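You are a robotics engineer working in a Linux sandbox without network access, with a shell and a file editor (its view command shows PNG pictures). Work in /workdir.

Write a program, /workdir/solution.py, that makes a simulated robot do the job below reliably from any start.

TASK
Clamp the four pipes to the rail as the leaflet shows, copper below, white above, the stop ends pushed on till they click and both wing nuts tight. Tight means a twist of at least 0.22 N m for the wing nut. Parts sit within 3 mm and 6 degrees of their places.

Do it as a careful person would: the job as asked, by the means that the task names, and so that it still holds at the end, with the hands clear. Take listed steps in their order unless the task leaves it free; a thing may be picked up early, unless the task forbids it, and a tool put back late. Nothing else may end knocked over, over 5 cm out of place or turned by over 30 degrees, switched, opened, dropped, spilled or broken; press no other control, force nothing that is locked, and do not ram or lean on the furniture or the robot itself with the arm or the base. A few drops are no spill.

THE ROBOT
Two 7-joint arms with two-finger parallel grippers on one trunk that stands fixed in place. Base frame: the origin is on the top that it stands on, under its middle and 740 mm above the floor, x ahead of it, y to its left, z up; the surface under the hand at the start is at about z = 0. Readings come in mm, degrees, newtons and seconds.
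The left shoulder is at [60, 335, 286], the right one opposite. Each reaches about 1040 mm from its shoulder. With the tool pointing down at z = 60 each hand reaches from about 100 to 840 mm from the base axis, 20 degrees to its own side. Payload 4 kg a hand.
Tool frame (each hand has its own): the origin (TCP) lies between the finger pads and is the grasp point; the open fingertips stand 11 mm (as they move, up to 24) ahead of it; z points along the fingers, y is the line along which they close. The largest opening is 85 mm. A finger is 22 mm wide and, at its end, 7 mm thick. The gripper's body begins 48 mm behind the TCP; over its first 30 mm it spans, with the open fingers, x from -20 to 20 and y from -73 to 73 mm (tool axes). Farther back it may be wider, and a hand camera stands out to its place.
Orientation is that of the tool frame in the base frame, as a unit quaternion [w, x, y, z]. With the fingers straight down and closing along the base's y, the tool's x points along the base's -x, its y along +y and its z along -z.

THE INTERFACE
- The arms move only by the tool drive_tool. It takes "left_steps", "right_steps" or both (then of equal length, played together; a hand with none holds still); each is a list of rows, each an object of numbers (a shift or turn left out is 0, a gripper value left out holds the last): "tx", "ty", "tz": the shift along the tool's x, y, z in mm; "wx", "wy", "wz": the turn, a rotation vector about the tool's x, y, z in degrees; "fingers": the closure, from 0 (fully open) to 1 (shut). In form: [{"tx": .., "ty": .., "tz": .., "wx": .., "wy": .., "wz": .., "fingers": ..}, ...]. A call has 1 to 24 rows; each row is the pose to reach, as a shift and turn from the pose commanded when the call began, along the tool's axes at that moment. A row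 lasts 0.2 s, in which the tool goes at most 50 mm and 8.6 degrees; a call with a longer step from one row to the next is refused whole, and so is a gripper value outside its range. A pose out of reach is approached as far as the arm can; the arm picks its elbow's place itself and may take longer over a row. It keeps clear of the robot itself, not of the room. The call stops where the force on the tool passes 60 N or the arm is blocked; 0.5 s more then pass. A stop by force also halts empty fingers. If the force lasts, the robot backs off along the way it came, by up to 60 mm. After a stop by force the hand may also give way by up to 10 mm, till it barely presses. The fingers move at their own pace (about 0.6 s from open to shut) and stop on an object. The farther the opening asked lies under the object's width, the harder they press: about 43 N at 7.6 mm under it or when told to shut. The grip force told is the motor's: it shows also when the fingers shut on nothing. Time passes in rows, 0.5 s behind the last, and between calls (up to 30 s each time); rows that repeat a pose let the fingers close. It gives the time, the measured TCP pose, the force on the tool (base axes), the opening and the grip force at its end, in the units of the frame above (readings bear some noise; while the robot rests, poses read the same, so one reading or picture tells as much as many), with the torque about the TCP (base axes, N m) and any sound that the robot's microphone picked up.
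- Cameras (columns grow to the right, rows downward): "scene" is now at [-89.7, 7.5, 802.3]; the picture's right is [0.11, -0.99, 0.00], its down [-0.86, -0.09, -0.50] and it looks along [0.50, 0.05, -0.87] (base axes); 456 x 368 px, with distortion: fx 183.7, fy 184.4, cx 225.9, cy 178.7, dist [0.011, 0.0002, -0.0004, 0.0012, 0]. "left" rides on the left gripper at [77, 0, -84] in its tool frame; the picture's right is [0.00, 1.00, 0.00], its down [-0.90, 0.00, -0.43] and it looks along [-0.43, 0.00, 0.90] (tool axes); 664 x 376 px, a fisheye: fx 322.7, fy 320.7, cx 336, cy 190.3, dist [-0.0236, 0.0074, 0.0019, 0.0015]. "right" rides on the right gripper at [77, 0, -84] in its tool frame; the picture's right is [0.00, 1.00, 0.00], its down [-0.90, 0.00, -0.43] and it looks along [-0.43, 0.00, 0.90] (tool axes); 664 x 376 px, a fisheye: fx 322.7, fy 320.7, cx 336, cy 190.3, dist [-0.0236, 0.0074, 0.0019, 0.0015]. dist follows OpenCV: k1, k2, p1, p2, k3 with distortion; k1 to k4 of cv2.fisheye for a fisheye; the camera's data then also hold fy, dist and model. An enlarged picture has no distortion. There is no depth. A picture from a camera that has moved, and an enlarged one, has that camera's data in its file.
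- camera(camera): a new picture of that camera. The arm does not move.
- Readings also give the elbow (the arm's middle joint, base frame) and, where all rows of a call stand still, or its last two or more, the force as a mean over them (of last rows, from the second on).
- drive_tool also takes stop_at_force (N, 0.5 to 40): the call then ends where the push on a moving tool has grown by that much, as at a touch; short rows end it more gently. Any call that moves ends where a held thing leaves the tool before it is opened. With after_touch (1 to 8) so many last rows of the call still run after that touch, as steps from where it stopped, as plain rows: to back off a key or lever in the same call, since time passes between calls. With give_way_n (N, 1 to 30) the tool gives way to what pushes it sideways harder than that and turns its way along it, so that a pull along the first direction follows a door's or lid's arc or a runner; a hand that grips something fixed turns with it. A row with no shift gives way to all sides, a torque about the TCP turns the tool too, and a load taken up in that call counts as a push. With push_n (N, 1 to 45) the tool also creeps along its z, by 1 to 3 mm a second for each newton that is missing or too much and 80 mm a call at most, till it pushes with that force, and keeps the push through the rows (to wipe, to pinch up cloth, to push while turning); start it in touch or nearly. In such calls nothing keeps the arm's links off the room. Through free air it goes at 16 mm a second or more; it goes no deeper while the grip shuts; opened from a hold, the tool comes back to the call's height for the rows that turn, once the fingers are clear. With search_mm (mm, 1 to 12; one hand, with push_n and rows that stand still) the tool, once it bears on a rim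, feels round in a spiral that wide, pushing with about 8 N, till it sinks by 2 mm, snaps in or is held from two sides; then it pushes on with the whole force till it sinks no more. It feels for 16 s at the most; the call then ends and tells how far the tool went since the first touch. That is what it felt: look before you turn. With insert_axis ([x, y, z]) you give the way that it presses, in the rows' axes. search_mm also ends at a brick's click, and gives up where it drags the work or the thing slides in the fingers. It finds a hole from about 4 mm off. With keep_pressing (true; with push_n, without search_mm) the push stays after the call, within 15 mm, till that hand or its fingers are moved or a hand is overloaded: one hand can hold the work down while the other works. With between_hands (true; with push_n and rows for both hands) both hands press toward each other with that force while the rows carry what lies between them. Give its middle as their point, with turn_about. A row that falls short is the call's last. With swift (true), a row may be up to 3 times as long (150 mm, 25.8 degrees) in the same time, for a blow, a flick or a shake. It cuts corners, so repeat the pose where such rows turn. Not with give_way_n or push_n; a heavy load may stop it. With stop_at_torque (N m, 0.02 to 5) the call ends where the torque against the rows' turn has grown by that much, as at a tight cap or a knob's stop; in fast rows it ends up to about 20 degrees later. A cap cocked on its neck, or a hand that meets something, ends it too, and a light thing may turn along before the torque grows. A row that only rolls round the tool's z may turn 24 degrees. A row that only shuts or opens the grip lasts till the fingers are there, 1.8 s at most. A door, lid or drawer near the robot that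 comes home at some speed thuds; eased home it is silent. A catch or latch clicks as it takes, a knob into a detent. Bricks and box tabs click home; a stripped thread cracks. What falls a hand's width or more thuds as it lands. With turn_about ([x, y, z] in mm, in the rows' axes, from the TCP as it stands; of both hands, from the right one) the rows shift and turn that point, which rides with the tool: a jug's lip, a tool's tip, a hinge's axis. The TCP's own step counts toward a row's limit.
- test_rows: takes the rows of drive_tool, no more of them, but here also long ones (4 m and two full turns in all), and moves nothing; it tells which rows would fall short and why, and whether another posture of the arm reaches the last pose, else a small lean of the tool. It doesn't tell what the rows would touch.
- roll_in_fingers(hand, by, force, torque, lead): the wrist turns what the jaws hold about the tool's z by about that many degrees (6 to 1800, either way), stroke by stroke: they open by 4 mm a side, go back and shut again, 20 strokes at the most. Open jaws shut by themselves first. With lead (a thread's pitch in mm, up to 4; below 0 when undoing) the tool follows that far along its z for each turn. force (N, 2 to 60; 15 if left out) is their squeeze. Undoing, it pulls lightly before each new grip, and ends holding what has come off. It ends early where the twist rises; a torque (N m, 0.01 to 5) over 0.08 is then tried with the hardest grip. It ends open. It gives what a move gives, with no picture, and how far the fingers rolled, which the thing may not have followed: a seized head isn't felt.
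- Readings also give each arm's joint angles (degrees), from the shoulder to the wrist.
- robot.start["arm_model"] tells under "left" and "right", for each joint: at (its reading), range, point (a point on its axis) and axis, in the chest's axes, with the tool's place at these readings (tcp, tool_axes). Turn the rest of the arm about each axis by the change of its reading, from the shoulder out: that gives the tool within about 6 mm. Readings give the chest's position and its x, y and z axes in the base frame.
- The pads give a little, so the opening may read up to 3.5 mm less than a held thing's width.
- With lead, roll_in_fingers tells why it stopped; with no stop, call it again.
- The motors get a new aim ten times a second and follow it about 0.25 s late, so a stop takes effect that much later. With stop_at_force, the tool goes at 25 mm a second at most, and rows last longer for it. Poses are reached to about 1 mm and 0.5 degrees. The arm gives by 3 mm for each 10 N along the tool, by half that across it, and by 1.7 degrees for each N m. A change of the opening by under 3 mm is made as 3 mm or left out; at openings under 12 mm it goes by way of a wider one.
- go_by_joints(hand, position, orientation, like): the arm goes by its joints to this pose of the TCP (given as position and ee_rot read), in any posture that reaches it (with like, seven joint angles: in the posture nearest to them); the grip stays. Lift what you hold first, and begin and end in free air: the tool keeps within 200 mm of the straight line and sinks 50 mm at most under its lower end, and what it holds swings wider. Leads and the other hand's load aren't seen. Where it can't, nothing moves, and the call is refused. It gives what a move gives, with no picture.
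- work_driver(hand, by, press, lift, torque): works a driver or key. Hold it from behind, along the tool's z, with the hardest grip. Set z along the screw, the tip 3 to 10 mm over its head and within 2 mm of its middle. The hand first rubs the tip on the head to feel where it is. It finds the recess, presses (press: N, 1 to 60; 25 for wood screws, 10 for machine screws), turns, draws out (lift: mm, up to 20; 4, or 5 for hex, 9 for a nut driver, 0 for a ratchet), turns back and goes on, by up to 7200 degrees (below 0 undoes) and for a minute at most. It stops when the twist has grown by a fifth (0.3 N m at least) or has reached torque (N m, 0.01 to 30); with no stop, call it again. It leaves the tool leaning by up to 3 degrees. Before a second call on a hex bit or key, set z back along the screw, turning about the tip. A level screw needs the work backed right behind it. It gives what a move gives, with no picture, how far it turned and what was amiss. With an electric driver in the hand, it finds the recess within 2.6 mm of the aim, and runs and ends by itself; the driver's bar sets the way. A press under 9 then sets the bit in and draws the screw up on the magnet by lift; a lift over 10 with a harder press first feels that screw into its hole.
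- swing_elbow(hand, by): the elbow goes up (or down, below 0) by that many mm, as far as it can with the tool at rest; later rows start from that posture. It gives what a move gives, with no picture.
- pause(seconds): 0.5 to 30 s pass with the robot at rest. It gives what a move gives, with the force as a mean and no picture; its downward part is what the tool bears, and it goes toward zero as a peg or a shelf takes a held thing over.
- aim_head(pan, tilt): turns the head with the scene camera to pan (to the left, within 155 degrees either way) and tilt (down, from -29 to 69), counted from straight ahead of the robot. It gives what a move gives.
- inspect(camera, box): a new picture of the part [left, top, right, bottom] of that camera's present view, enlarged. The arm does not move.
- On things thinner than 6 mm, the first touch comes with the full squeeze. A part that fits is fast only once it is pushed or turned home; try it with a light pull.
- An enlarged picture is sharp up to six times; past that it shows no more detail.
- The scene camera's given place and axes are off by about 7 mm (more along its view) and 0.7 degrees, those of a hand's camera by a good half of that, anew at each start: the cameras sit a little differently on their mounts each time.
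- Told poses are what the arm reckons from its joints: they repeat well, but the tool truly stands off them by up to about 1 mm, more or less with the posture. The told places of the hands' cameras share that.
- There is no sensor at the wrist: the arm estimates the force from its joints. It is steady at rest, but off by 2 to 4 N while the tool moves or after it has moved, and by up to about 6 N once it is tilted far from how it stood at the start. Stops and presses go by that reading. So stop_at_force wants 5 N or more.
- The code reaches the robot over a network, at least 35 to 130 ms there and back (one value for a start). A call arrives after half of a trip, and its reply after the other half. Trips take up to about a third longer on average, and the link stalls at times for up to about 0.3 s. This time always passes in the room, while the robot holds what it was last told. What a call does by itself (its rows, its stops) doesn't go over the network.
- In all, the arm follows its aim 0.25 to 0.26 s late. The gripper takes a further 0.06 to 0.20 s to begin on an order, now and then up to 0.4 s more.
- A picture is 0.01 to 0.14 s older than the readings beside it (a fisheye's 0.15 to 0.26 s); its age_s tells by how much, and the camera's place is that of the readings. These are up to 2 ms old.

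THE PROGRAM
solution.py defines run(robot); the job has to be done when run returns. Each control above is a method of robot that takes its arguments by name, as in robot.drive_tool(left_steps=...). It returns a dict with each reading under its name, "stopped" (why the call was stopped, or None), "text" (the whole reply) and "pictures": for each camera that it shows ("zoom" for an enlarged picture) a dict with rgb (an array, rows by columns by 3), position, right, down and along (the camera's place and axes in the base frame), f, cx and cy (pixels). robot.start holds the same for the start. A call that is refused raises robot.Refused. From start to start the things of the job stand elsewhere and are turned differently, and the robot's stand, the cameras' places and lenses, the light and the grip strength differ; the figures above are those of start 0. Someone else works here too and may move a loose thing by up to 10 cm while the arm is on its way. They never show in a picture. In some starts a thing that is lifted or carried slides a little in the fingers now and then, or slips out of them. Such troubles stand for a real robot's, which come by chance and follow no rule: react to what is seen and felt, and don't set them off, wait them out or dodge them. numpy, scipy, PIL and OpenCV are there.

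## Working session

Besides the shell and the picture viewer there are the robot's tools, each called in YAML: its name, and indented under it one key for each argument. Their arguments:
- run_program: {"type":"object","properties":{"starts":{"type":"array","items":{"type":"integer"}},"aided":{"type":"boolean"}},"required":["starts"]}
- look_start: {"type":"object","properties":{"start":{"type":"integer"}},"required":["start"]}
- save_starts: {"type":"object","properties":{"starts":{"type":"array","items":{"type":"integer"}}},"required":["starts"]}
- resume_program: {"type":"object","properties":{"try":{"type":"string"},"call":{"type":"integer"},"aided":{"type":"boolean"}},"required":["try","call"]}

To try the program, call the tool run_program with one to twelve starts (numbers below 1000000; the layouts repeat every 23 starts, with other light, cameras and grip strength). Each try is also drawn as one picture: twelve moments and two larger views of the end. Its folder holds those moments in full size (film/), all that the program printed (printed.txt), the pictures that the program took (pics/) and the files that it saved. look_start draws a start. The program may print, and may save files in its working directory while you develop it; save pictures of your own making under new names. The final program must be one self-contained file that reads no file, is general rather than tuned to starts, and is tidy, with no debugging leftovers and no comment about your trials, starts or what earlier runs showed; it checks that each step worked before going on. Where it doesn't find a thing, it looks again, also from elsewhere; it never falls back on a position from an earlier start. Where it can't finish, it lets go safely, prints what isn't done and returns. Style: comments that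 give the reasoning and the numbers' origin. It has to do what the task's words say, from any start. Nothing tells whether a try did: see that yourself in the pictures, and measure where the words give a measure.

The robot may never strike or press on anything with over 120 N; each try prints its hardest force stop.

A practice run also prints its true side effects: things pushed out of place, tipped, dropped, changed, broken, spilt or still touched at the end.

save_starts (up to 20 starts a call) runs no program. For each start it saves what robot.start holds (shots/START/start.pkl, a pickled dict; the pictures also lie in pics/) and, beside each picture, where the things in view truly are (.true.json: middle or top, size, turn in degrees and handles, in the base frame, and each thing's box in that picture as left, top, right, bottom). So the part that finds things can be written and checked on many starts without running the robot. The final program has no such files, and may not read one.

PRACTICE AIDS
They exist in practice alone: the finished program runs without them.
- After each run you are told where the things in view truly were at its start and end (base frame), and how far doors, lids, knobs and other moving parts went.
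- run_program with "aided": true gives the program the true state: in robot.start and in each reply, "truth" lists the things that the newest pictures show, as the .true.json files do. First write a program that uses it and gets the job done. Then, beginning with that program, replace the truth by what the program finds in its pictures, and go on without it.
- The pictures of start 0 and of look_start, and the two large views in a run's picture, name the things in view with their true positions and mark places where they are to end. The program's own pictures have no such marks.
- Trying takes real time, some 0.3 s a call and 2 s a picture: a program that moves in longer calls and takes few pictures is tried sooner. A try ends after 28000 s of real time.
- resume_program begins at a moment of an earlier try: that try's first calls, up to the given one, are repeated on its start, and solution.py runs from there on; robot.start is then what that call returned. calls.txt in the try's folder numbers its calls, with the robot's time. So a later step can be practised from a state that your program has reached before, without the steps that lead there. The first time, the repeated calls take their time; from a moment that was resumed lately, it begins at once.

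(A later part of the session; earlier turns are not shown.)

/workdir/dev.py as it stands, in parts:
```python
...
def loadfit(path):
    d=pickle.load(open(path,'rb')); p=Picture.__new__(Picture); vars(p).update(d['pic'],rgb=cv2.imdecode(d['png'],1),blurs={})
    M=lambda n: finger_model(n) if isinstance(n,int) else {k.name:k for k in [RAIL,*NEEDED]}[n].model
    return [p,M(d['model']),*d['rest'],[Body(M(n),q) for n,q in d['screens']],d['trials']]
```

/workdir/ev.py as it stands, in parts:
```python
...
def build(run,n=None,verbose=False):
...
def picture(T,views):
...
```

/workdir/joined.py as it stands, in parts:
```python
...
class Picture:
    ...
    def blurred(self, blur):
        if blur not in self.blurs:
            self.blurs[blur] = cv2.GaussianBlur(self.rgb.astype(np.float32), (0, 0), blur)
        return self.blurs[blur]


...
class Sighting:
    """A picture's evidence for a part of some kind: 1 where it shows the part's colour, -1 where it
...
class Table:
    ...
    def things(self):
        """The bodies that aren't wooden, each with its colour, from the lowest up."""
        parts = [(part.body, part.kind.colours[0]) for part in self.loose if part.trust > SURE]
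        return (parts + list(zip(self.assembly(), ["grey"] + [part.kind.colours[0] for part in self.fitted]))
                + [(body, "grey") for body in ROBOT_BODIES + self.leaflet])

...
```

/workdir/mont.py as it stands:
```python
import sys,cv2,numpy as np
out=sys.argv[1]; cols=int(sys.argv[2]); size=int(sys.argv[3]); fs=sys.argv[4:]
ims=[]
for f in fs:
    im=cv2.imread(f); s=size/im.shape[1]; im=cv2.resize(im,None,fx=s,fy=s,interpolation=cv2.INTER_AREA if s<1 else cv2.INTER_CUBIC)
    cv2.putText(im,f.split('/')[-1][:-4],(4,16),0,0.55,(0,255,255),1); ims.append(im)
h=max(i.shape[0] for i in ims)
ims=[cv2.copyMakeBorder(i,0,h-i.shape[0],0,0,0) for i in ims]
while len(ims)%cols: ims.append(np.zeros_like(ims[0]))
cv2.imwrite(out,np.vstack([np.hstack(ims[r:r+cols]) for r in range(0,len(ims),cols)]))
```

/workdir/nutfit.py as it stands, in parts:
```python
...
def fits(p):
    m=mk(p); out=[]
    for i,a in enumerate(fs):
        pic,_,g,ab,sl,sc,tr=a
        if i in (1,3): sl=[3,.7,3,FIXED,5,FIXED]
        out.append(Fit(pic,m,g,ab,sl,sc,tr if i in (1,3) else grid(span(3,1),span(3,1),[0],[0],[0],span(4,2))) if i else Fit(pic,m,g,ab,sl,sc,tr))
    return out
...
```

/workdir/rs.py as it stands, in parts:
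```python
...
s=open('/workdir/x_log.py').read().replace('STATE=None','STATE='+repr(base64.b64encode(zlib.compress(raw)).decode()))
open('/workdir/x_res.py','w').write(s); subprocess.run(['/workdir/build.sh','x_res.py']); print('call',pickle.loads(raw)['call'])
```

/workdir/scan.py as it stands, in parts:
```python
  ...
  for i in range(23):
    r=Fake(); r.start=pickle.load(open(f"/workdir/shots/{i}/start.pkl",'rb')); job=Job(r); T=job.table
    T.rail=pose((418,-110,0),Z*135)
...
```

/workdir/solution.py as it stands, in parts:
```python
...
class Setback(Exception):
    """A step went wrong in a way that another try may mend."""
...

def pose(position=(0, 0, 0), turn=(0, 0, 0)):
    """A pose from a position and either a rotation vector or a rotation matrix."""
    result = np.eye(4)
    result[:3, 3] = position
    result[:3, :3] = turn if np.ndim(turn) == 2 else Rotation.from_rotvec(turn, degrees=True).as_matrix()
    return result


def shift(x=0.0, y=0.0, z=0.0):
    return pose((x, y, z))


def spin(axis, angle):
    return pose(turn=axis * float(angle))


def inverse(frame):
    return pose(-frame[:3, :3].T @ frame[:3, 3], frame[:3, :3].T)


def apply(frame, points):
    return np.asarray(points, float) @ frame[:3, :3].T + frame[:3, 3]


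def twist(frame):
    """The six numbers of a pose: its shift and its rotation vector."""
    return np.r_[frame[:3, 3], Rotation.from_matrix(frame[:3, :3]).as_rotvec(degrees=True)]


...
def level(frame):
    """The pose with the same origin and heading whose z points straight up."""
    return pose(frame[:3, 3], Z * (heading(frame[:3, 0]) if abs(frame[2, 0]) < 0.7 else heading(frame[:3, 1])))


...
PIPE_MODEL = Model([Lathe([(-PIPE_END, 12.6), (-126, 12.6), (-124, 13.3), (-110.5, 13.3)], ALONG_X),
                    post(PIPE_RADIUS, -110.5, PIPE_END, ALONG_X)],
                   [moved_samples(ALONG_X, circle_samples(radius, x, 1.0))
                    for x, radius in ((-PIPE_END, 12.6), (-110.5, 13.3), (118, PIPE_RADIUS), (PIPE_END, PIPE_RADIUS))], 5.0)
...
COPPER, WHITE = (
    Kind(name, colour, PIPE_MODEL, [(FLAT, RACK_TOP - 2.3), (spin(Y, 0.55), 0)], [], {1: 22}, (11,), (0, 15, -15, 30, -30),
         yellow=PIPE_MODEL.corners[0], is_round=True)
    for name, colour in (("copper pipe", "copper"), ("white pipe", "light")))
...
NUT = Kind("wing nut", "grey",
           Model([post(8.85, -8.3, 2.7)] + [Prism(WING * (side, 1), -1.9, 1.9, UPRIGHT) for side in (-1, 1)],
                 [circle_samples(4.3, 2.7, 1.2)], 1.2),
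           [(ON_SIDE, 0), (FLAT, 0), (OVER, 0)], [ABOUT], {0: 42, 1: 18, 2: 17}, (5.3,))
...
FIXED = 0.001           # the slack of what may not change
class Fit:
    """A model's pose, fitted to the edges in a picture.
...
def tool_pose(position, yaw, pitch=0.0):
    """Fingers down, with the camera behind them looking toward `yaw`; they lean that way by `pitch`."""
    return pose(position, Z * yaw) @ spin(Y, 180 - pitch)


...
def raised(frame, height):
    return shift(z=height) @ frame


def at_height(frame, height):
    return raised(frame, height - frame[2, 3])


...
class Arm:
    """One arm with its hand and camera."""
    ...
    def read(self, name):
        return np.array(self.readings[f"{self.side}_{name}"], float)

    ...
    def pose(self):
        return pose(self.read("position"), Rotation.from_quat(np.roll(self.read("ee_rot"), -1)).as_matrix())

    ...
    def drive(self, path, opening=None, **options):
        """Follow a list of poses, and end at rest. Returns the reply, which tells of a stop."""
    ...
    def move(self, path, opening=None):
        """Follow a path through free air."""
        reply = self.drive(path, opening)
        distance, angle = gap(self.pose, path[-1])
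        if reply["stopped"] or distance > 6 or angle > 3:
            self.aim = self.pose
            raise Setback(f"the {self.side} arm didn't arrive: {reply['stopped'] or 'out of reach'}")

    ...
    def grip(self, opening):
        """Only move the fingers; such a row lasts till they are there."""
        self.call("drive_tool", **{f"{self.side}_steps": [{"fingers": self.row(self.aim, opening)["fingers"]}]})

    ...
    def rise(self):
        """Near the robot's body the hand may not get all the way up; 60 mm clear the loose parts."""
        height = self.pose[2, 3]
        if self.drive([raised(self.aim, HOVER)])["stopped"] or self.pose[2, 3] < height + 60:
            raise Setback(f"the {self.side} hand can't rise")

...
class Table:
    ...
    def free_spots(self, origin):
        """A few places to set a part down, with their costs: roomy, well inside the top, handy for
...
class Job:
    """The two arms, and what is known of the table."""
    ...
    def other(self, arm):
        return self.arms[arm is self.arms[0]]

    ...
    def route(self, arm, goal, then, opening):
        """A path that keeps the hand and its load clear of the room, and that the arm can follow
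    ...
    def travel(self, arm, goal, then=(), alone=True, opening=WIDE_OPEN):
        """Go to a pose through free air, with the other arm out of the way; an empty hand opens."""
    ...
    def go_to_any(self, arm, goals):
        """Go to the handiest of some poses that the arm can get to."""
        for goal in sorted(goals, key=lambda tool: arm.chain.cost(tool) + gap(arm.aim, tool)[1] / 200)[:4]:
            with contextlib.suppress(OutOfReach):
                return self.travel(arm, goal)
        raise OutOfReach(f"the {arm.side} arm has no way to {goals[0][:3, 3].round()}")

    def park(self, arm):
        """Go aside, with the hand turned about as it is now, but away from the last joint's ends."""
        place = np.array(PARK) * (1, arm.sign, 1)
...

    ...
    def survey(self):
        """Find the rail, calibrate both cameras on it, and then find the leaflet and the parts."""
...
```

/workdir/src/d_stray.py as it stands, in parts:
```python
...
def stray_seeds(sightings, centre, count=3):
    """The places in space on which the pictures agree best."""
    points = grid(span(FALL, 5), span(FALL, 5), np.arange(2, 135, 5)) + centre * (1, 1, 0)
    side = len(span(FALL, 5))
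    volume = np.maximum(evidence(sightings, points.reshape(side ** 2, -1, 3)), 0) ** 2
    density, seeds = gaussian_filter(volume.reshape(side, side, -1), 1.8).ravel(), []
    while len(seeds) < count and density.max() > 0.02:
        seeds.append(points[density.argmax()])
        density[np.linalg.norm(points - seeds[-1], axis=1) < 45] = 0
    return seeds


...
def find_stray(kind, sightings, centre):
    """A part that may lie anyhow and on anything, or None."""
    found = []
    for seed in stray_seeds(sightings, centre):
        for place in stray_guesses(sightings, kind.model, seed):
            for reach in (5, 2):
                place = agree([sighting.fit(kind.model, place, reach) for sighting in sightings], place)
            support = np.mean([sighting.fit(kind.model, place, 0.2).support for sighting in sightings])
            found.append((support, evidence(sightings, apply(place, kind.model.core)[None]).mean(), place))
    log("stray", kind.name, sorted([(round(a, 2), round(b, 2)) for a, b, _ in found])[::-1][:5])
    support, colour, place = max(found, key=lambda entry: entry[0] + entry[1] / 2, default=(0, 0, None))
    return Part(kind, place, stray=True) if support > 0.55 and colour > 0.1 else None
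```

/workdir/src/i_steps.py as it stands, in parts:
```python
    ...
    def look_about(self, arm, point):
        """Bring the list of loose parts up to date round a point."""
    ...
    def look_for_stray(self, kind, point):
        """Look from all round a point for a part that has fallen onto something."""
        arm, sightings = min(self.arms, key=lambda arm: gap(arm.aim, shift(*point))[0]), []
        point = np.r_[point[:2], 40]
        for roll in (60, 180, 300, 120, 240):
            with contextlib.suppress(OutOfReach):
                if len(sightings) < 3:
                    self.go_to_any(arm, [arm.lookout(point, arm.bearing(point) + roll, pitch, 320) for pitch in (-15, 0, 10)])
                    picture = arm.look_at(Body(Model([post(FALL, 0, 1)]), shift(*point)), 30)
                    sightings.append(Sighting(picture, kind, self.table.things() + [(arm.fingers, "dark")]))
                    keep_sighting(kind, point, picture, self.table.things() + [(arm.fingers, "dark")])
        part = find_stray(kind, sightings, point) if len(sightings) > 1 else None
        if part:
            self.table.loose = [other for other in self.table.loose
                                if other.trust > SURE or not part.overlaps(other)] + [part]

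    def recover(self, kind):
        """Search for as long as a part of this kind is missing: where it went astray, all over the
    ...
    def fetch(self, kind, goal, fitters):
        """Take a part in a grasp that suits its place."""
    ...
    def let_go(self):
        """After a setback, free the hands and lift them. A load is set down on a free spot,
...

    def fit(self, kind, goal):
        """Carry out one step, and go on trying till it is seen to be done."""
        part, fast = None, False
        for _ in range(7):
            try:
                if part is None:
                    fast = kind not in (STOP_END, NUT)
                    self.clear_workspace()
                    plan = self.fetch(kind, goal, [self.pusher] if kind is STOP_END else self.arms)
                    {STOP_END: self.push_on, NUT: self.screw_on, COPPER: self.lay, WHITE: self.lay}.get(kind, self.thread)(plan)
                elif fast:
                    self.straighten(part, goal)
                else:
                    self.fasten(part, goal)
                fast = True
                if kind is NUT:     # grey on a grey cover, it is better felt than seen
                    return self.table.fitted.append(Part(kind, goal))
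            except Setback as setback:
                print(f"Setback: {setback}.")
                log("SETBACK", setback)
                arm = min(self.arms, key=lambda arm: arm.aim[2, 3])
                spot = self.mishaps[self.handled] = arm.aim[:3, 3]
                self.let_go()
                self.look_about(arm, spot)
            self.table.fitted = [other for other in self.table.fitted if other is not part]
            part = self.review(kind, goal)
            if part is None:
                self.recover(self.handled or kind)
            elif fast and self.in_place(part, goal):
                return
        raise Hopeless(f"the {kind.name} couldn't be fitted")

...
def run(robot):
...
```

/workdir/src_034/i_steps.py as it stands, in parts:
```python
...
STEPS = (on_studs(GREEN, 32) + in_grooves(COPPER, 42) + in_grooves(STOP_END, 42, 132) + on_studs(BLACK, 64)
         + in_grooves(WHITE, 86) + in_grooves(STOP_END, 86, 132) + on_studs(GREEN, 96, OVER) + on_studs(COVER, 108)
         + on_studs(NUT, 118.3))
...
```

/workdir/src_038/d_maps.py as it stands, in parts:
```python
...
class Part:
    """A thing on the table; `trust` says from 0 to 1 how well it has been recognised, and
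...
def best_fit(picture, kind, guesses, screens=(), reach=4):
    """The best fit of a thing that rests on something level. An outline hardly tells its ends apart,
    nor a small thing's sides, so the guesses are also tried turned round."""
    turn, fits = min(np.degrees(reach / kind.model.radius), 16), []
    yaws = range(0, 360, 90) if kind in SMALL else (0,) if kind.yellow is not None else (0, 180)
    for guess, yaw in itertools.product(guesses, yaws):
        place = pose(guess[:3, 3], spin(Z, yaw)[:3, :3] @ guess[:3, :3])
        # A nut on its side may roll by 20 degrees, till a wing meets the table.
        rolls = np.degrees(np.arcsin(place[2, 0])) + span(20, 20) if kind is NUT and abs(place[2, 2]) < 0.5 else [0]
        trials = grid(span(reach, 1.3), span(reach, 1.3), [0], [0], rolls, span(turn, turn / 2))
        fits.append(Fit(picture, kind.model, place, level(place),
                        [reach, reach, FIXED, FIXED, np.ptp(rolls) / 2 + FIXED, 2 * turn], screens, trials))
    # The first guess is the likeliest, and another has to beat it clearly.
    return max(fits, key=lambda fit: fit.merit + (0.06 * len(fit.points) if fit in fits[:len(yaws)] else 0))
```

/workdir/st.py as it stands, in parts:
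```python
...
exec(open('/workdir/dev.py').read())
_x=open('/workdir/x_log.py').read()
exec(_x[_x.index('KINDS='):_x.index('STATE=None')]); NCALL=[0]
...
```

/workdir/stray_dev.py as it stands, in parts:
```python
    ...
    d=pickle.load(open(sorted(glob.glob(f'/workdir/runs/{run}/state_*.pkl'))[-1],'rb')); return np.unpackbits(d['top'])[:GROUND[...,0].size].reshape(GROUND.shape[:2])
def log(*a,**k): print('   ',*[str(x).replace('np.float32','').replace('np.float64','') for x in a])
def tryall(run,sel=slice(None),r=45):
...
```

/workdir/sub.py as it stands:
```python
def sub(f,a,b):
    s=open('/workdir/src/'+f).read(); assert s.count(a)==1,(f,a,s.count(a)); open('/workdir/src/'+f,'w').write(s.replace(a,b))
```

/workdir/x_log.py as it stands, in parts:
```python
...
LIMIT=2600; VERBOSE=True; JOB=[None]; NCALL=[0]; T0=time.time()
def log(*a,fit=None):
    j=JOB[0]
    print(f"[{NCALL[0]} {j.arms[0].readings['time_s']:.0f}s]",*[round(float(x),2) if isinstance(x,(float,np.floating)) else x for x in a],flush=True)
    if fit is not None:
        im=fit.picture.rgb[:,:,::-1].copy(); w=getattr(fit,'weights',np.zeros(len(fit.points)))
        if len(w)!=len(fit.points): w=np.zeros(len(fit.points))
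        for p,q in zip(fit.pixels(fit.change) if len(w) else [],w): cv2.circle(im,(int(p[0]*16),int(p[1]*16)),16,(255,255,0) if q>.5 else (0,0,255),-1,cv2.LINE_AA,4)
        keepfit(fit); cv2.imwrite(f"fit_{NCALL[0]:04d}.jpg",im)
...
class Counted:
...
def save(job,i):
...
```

View /workdir/o.png

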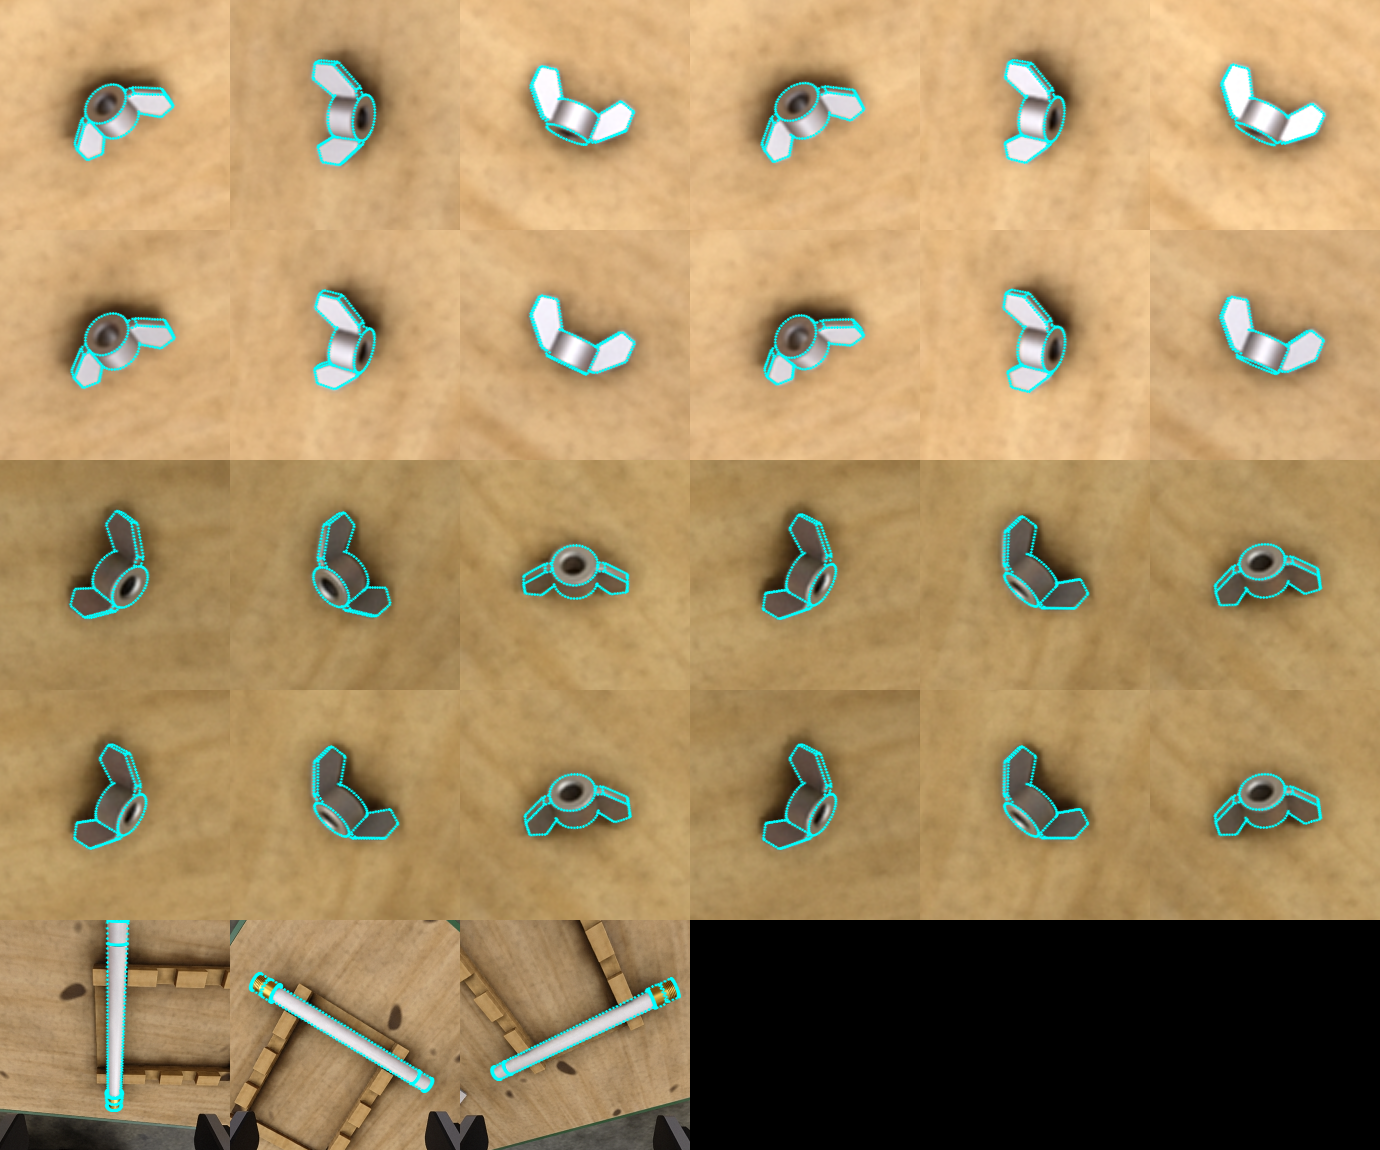

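```bash
cd /workdir && cat > /tmp/e.py <<'EOF'
import sys; sys.path.insert(0,'/workdir')
from sub import sub
sub('i_steps.py','Sighting(picture, kind, self.table.things()','Sighting(picture, kind, self.table.top, self.table.things()')
EOF
grep -n "def look_for_stray" src/*.py; python /tmp/e.py; grep -v -e stroke -e '  push' runs/038_start19/printed.txt | sed 's/np.float32//g;s/np.float64//g' | cut -c1-150 | awk '/SAVED 8/{f=1} /SAVED 10/{exit} f'; echo; grep -H "examine" runs/03[58]_start*/printed.txt | grep -v "wing nut" | awk '{for(i=1;i<=NF;i++) if ($i ~ /^0\.[0-9]+$/) {if ($i<0.78) print; break}}' | cut -c1-140; ls runs/038_start19/fit_03[89]*
```

```text
src/i_steps.py:18:    def look_for_stray(self, kind, point):
SAVED 8 call 366 cpu 119 wall 834
[369 651s] examine white pipe 0.6 [ 0.21  0.39 -0.    0.   -0.   -0.25]
[369 651s] pick right white pipe 0.98 [ 704.85 -380.37   38.19] [-128.39    0.  ] 42 True
[374 662s]   short -0.19 [-0.9  1.3  1.4]
[379 670s] in hand white pipe 0.93 [-0.    0.13  0.52 -0.   -0.28  0.  ] 22
[381 674s]   seat 0.24 [-3.2 -0.4 -0.3]
[386 680s] review white pipe 0.8 0.91 [-2.36 -0.59  0.    0.    0.   -0.34]
SAVED 9 call 386 cpu 124 wall 874
[389 688s] examine white pipe 0.57 [-2.89 -0.07 -0.    0.    0.   -0.04]
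[401 706s] stray white pipe [((0.8), (0.93)), ((0.8), (0.93)), ((0.8), (0.92)), ((0.8), (0.92)), ((0.8), (0.91))]
[401 706s] pick right white pipe 1.07 [ 752.41 -417.22   39.75] [51.56  0.  ] 46 False
[406 739s]   short -0.15 [-2.8  0.   0.9]
[408 742s] set down 17.15 [440.    70.    13.12] [-240.     0.1]
[411 747s] in hand white pipe 0.99 [ 0.    0.01  1.11 -0.   -0.07 -0.  ] 22
[413 753s]   short -1.22 [-2.9 -1.2 -0.2]
[421 764s] examine white pipe 0.86 [ -6.53  -1.05 -12.66   0.     0.55  -0.19]
[421 764s] pick right white pipe 0.38 [437.7   71.12  25.54] [-59.76   0.  ] 42 True
[425 772s]   short -0.54 [-1.7 -0.4  0.8]
[431 782s] in hand white pipe 0.94 [-0.    0.1  -0.27  0.    0.05  0.  ] 22
[433 786s]   seat -0.05 [-1.6 -1.3  0.2]
[438 792s] review white pipe 0.72 0.91 [-0.4  -0.55  0.    0.    0.   -0.36]

runs/035_start10/printed.txt:[116 207s] examine green clamp half 1.0 [-1.1   0.37 -0.   -0.    0.   -0.14]
runs/035_start10/printed.txt:[189 328s] examine copper pipe 0.72 [-0.16  0.48  0.    0.   -0.    0.23]
runs/035_start10/printed.txt:[208 361s] examine copper pipe 0.73 [ 0.02 -0.41  0.   -0.   -0.   -0.07]
runs/035_start10/printed.txt:[567 955s] examine green clamp half 1.0 [ 0.13  0.97  0.    0.   -0.   -0.05]
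runs/035_start10/printed.txt:[657 1091s] examine cover 1.0 [ -3.55   0.51 -14.     0.    -0.    -0.74]
runs/035_start11/printed.txt:[525 835s] examine green clamp half 1.0 [-0.13  0.16 -0.   -0.    0.    0.28]
runs/035_start11/printed.txt:[545 863s] examine green clamp half 1.0 [ 0.23  0.58  0.    0.    0.   -0.06]
runs/035_start12/printed.txt:[107 187s] examine copper pipe 0.73 [ 0.77  0.    0.    0.   -0.    0.02]
runs/035_start12/printed.txt:[337 553s] examine white pipe 0.7 [ 4.23 -2.52  0.    0.    0.   -0.54]
runs/035_start12/printed.txt:[493 798s] examine green clamp half 1.0 [ 0.64 -0.65 -0.    0.   -0.   -0.3 ]
runs/035_start12/printed.txt:[513 825s] examine green clamp half 1.0 [ 0.25  0.63 -0.    0.    0.   -0.41]
runs/035_start13/printed.txt:[197 342s] examine copper pipe 0.76 [-0.24 -0.35  0.    0.   -0.   -0.23]
runs/035_start13/printed.txt:[216 372s] examine copper pipe 0.75 [ 0.01 -0.88  0.    0.   -0.   -0.42]
runs/035_start13/printed.txt:[368 609s] examine black clamp 0.76 [  1.93  -0.14   0.    -0.     0.   179.37]
runs/035_start13/printed.txt:[410 673s] examine white pipe 0.66 [ 1.4  -0.02  0.    0.    0.   -0.26]
runs/035_start13/printed.txt:[430 705s] examine white pipe 0.73 [-0.06  1.68 -0.    0.    0.   -0.17]
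runs/035_start13/printed.txt:[704 1146s] examine green clamp half 0.19 [-9.57 -0.   -6.47  0.   -0.46 -0.  ]
runs/035_start13/printed.txt:[790 1329s] examine green clamp half 0.22 [ 2.74 -7.33 -0.    0.    0.   -9.29]
runs/035_start13/printed.txt:[872 1485s] examine green clamp half 0.0 [ 28.36 -10.94 -37.    11.63 -89.45  11.63]
runs/035_start13/printed.txt:[903 1536s] examine green clamp half 0.12 [ 37.   -21.1    6.52 -38.71  83.83 -38.71]
runs/035_start14/printed.txt:[623 1024s] examine green clamp half 1.0 [-2.07  0.36  0.    0.    0.   -0.55]
runs/035_start14/printed.txt:[678 1103s] examine green clamp half 1.0 [-2.25  0.13 -0.    0.   -0.   -0.51]
runs/035_start14/printed.txt:[724 1178s] examine cover 0.29 [-3.71  4.75  0.   -0.    0.   -0.64]
runs/035_start15/printed.txt:[119 209s] examine copper pipe 0.75 [ 1.89 -2.    0.    0.   -0.   -0.75]
runs/035_start15/printed.txt:[308 491s] examine white pipe 0.7 [ 3.31 -1.7   0.    0.    0.   -0.67]
runs/035_start16/printed.txt:[367 606s] examine white pipe 0.76 [-0.37  1.76  0.   -0.    0.    0.04]
runs/038_start17/printed.txt:[156 276s] examine copper pipe 0.72 [-0.77  0.11 -0.    0.   -0.    0.2 ]
runs/038_start17/printed.txt:[303 513s] examine black clamp 0.77 [  -0.01    0.27    0.     -0.     -0.   -179.67]
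runs/038_start17/printed.txt:[344 578s] examine white pipe 0.72 [-0.13 -0.06 -0.   -0.    0.    0.15]
runs/038_start17/printed.txt:[363 609s] examine white pipe 0.71 [-0.35 -0.95  0.   -0.    0.    0.04]
runs/038_start17/printed.txt:[578 957s] examine cover 1.0 [-0.87 -1.08 -0.    0.    0.    0.1 ]
runs/038_start18/printed.txt:[110 200s] examine green clamp half 0.37 [  -3.84    0.5     0.      0.     -0.   -177.74]
runs/038_start18/printed.txt:[140 253s] examine copper pipe 0.77 [ 0.49  0.26 -0.   -0.   -0.    0.07]
runs/038_start18/printed.txt:[312 522s] examine black clamp 0.74 [  -1.04   -2.57    0.      0.     -0.   -179.67]
runs/038_start18/printed.txt:[332 551s] examine black clamp 0.7 [  1.35  -0.92   0.     0.     0.   179.68]
runs/038_start18/printed.txt:[543 875s] examine green clamp half 1.0 [ 0.23 -0.37 -0.    0.   -0.    0.53]
runs/038_start19/printed.txt:[369 651s] examine white pipe 0.6 [ 0.21  0.39 -0.    0.   -0.   -0.25]
runs/038_start19/printed.txt:[389 688s] examine white pipe 0.57 [-2.89 -0.07 -0.    0.    0.   -0.04]
runs/038_start20/printed.txt:[381 626s] examine white pipe 0.69 [-1.18  1.08  0.    0.    0.   -0.12]
runs/038_start20/printed.txt:[535 880s] examine green clamp half 1.0 [ 0.67  0.72  0.   -0.    0.    0.14]
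runs/038_start21/printed.txt:[328 661s] examine copper pipe 0.77 [ 0.89 -0.63  0.   -0.   -0.   -0.15]
runs/038_start21/printed.txt:[501 937s] examine white pipe 0.75 [ 0.39  0.68 -0.    0.    0.   -0.26]
runs/038_start21/printed.txt:[520 972s] examine white pipe 0.74 [-0.6   1.83  0.    0.    0.   -0.02]
runs/038_start21/printed.txt:[670 1217s] examine green clamp half 1.0 [ 2.86  0.33  0.   -0.    0.   -0.35]
runs/038_start21/printed.txt:[692 1252s] examine green clamp half 1.0 [ 0.56  3.54  0.    0.    0.   -0.22]
runs/038_start22/printed.txt:[151 256s] examine copper pipe 0.73 [ 0.44 -1.34  0.   -0.   -0.   -0.05]
runs/038_start22/printed.txt:[170 287s] examine copper pipe 0.76 [ 0.56 -0.97  0.    0.   -0.    0.09]
runs/038_start22/printed.txt:[366 597s] examine white pipe 0.69 [ 1.58 -2.01  0.    0.    0.    0.17]
runs/038_start22/printed.txt:[385 628s] examine white pipe 0.75 [-1.04  1.42 -0.   -0.    0.    0.06]
runs/038_start22/printed.txt:[573 926s] examine cover 1.0 [   1.08    0.15    0.      0.     -0.   -179.61]
runs/038_start22/printed.txt:[593 955s] examine cover 1.0 [ 0.51 -1.08 -0.    0.   -0.    0.03]
runs/038_start37/printed.txt:[163 280s] examine copper pipe 0.76 [ 3.15  0.08  0.   -0.   -0.   -0.49]
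runs/038_start37/printed.txt:[567 904s] examine cover 1.0 [ 0.74  0.3  -0.    0.   -0.   -0.18]
runs/038_start19/fit_0386.jpg
runs/038_start19/fit_0386.pkl
runs/038_start19/fit_0389.jpg
runs/038_start19/fit_0389.pkl
```

```bash
cd /workdir/runs && python ../mont.py ../o.png 2 760 038_start19/fit_0389.jpg 038_start19/fit_0369.jpg 038_start18/fit_0090.jpg 038_start18/fit_0110.jpg
```

```text
(no output)
```

View /workdir/o.png

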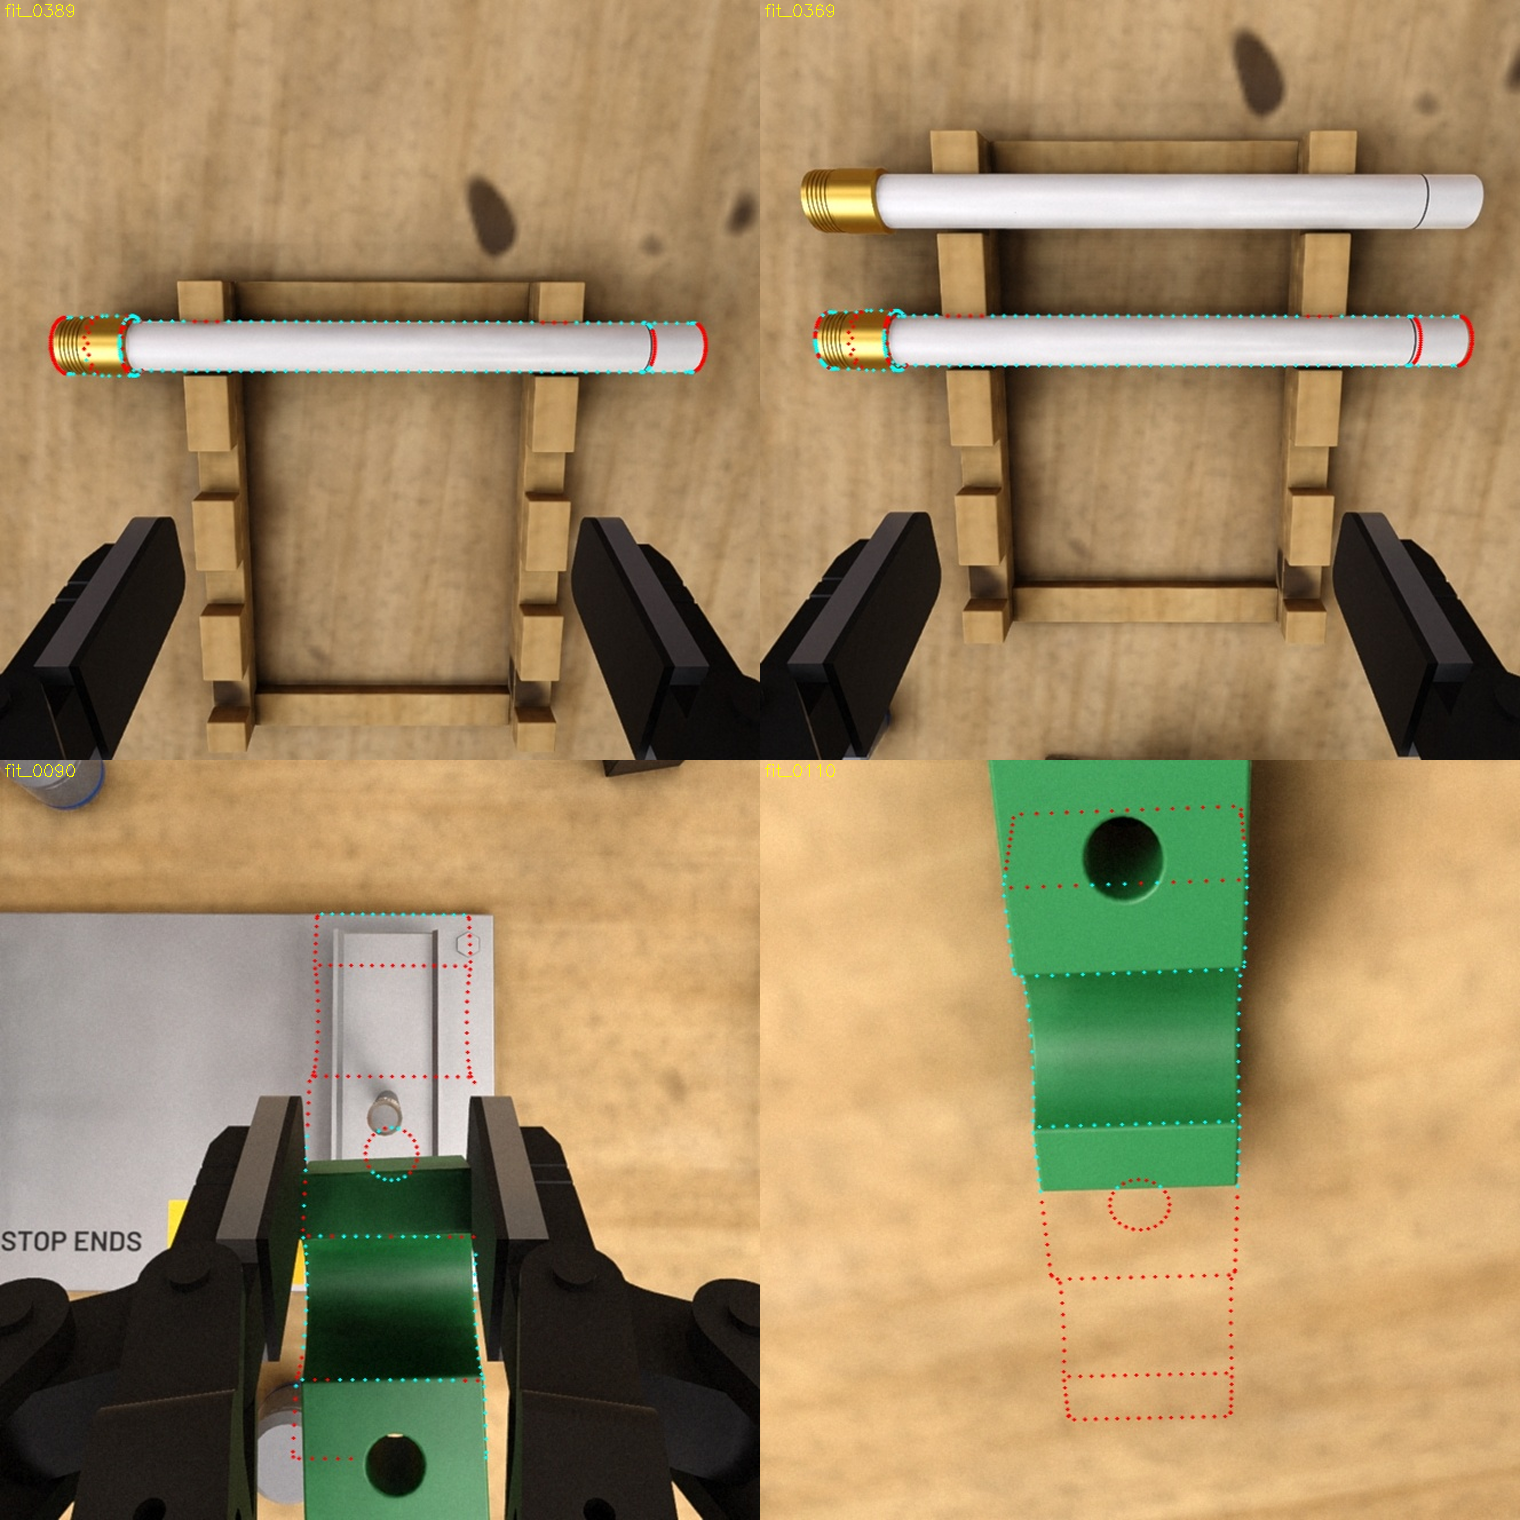

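```bash
cd /workdir && cat > /tmp/e.py <<'EOF'
import sys; sys.path.insert(0,'/workdir')
from sub import sub
sub('d_maps.py','''        fits.append(Fit(picture, kind.model, place, level(place),
                        [reach, reach, FIXED, FIXED, np.ptp(rolls) / 2 + FIXED, 2 * turn], screens, trials))
''','''        # A percent of error in its distance would put a pipe's ends out of the fit's tolerance. So it
        # may float a little, and is afterward brought back to its height along the line of sight.
        floating = 1 if kind.model is PIPE_MODEL else FIXED
        fit = Fit(picture, kind.model, place, level(place),
                  [reach, reach, floating, FIXED, np.ptp(rolls) / 2 + FIXED, 2 * turn], screens, trials)
        sight = fit.pose[:3, 3] - picture.eye
        fit.pose = shift(*-sight * fit.change[2] / sight[2]) @ fit.pose
        fit.merit -= 10 * max(abs(fit.change[2]) - 4, 0)
        fits.append(fit)
''')
sub('d_stray.py','''    return Part(kind, place, stray=True) if support > 0.55 and colour > 0.1 else None
''','''    if support < 0.6 or colour < 0.1:
        return None
    # The height is good to about 4 mm, so what is that near to the table lies on it.
    bottom = apply(place, kind.model.points)[:, 2].min()
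    return Part(kind, shift(z=-bottom * (bottom < 4)) @ place, stray=True)
''')
sub('i_steps.py','for pitch in (-15, 0, 10)])','for pitch in (0, 12)])')
sub('i_steps.py','''                arm = min(self.arms, key=lambda arm: arm.aim[2, 3])
                spot = self.mishaps[self.handled] = arm.aim[:3, 3]
                self.let_go()
                self.look_about(arm, spot)
''','''                self.regroup()
''')
sub('i_steps.py','''    def fit(self, kind, goal):
''','''    def regroup(self):
        """After a setback, see what has become of the place where it happened."""
        arm = min(self.arms, key=lambda arm: arm.aim[2, 3])
        spot = self.mishaps[self.handled] = arm.aim[:3, 3]
        self.let_go()
        self.look_about(arm, spot)

    def fit(self, kind, goal):
''')
sub('i_steps.py','''        for _ in range(7):
            try:
                if part is None:''','''        for _ in range(10):
            try:
                if part is None:''')
EOF
python /tmp/e.py; sed -i 's/def log(\*a,fit=None):/def log(*a,fit=None):\n    a=[str(x).replace("np.float32","").replace("np.float64","") if isinstance(x,list) else x for x in a]/' x_log.py
cat > t.py <<'EOF'
exec(open('/workdir/dev.py').read())
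for f in ['038_start19/fit_0389','038_start19/fit_0369','038_start19/fit_0421','038_start22/fit_0366','038_start22/fit_0151','035_start13/fit_0410']:
    p,m,g,ab,sl,scr,tr=loadfit(f'runs/{f}.pkl'); old=Fit(p,m,g,ab,sl,scr,tr)
    gs=[g]+[level(g)@shift(z=-g[2,3])@r for r in WHITE.rests]
    n=best_fit(p,WHITE,gs,scr,8); print(f,round(old.support,2),round(n.support,2),n.change,twist(inverse(old.pose)@n.pose))
    n=best_fit(p,WHITE,gs[::-1],scr,8); print('     ',round(n.support,2),n.change,twist(inverse(old.pose)@n.pose))
EOF
python t.py
cat > x_fault.py <<'EOF'

# practice only: drop parts on purpose
MODES=__MODES__
LIMIT=3600
def debug(robot):
    key=tuple(np.round(robot.start['pictures']['scene']['position'],0)); mode=MODES.get(key,'full'); rng=np.random.default_rng(int(abs(sum(key))*7)+__SEED__)
    robot=Counted(robot); JOB[0]=job=Job(robot); job.survey(); log('MODE',mode)
    for a in job.arms: log('cal',twist(a.correction),twist(a.rail))
    def drop(arm,why):
        name=arm.load.kind.name; arm.load=None; log('INJECT',why,name,arm.aim[:3,3]); arm.grip(min(arm.width+25,85)); arm.drive([raised(arm.aim,25)])
        raise Setback(f'injected {why} of {name}')
    if mode=='nut':
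        for n in range(40):
            if job.arms[0].readings['time_s']>2100: break
            try:
                plan=job.fetch(NUT,STEPS[17][1],job.arms); arm=plan.arm; log('GOT',n)
                cost,spot=job.table.free_spots(arm.aim[:2,3])[0]
                job.go_to_any(arm,[tool_pose([*spot,140],yaw,pitch)@spin(X,roll) for yaw in rng.uniform(0,360,6) for pitch,roll in [(rng.choice([-55,-50,40]),rng.uniform(-25,25))]])
                arm.move([at_height(arm.aim,rng.uniform(50,75))]); drop(arm,'drop')
            except Setback as e:
                log('SETBACK',e); job.regroup(); job.recover(NUT)
        return
    row=[0]; rise,travel=Arm.rise,Job.travel
    def newrise(arm):
        if arm.load and row[0]<2 and rng.random()<0.4:
            row[0]+=1; arm.drive([raised(arm.aim,rng.uniform(15,45))]); drop(arm,'lift')
        if arm.load: row[0]=0
        rise(arm)
    def newtravel(self,arm,goal,*a,**k):
        if arm.load and not arm.load.kind.is_round and rng.random()<0.10:
            self.park(self.other(arm)); path=self.route(arm,goal,(),arm.opening); arm.move(path[:max(1,int(len(path)*rng.uniform(.4,1)))]); drop(arm,'transit')
        travel(self,arm,goal,*a,**k)
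    Arm.rise,Job.travel=newrise,newtravel
    for i,(kind,goal) in enumerate(STEPS):
        save(job,i)
        try: job.fit(kind,goal)
        except (Setback,Hopeless) as e: traceback.print_exc(limit=-3); print('SETBACK',e); return
    log('DONE')
EOF
cat > fault.py <<'EOF'
# fault.py seed nutstart... : build the drop test
import sys,pickle,numpy as np,subprocess
m={tuple(float(x) for x in np.round(pickle.load(open(f'/workdir/shots/{i}/start.pkl','rb'))['pictures']['scene']['position'],0)):'nut' for i in sys.argv[2:]}
subprocess.run(['/workdir/build.sh','x_log.py'])
open('/workdir/solution.py','a').write(open('/workdir/x_fault.py').read().replace('__MODES__',repr(m)).replace('__SEED__',sys.argv[1]))
EOF
python fault.py 1 17 21 7; grep -n "^MODES" solution.py; python -m pyflakes solution.py 2>/dev/null | head
```

```text
038_start19/fit_0389 0.57 0.85 [-2.77 -0.25 -1.63 -0.   -0.   -0.03] [ 0.14 -0.    0.   -0.   -0.    0.01]
      0.85 [-2.77 -0.25 -1.63 -0.   -0.   -0.03] [ 0.14 -0.    0.   -0.   -0.    0.01]
038_start19/fit_0369 0.6 0.85 [-0.42  0.18 -1.92 -0.   -0.   -0.24] [-0.61 -0.01  0.   -0.    0.    0.01]
      0.85 [-0.42  0.18 -1.92 -0.   -0.   -0.24] [-0.61 -0.01  0.   -0.   -0.    0.01]
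038_start19/fit_0421 0.86 0.86 [ 6.92 -1.23 -0.75 -0.   -0.   -0.32] [ 0.04 -0.    0.   -0.    0.    0.01]
      0.86 [ 6.92 -1.23 -0.75 -0.   -0.   -0.32] [ 0.04 -0.    0.   -0.    0.    0.01]
038_start22/fit_0366 0.69 0.85 [ 1.14 -1.94  0.92  0.   -0.    0.18] [-0.46 -0.01 -0.    0.   -0.    0.01]
      0.85 [ 1.14 -1.94  0.92  0.   -0.    0.18] [-0.46 -0.01 -0.    0.    0.    0.01]
038_start22/fit_0151 0.73 0.84 [ 1.   -0.86  0.91 -0.   -0.   -0.08] [ 0.54 -0.05 -0.   -0.    0.   -0.03]
      0.84 [ 1.   -0.86  0.91 -0.   -0.   -0.08] [ 0.54 -0.05 -0.   -0.    0.   -0.03]
035_start13/fit_0410 0.66 0.84 [ 0.85 -0.52  0.91 -0.   -0.   -0.27] [-0.54  0.02 -0.    0.   -0.   -0.01]
      0.84 [ 0.85 -0.52  0.91 -0.   -0.   -0.27] [-0.54  0.02 -0.    0.   -0.   -0.01]
2297 solution.py
2300:MODES={(-98.0, -20.0, 797.0): 'nut', (-90.0, 0.0, 802.0): 'nut', (-95.0, -12.0, 798.0): 'nut'}
```

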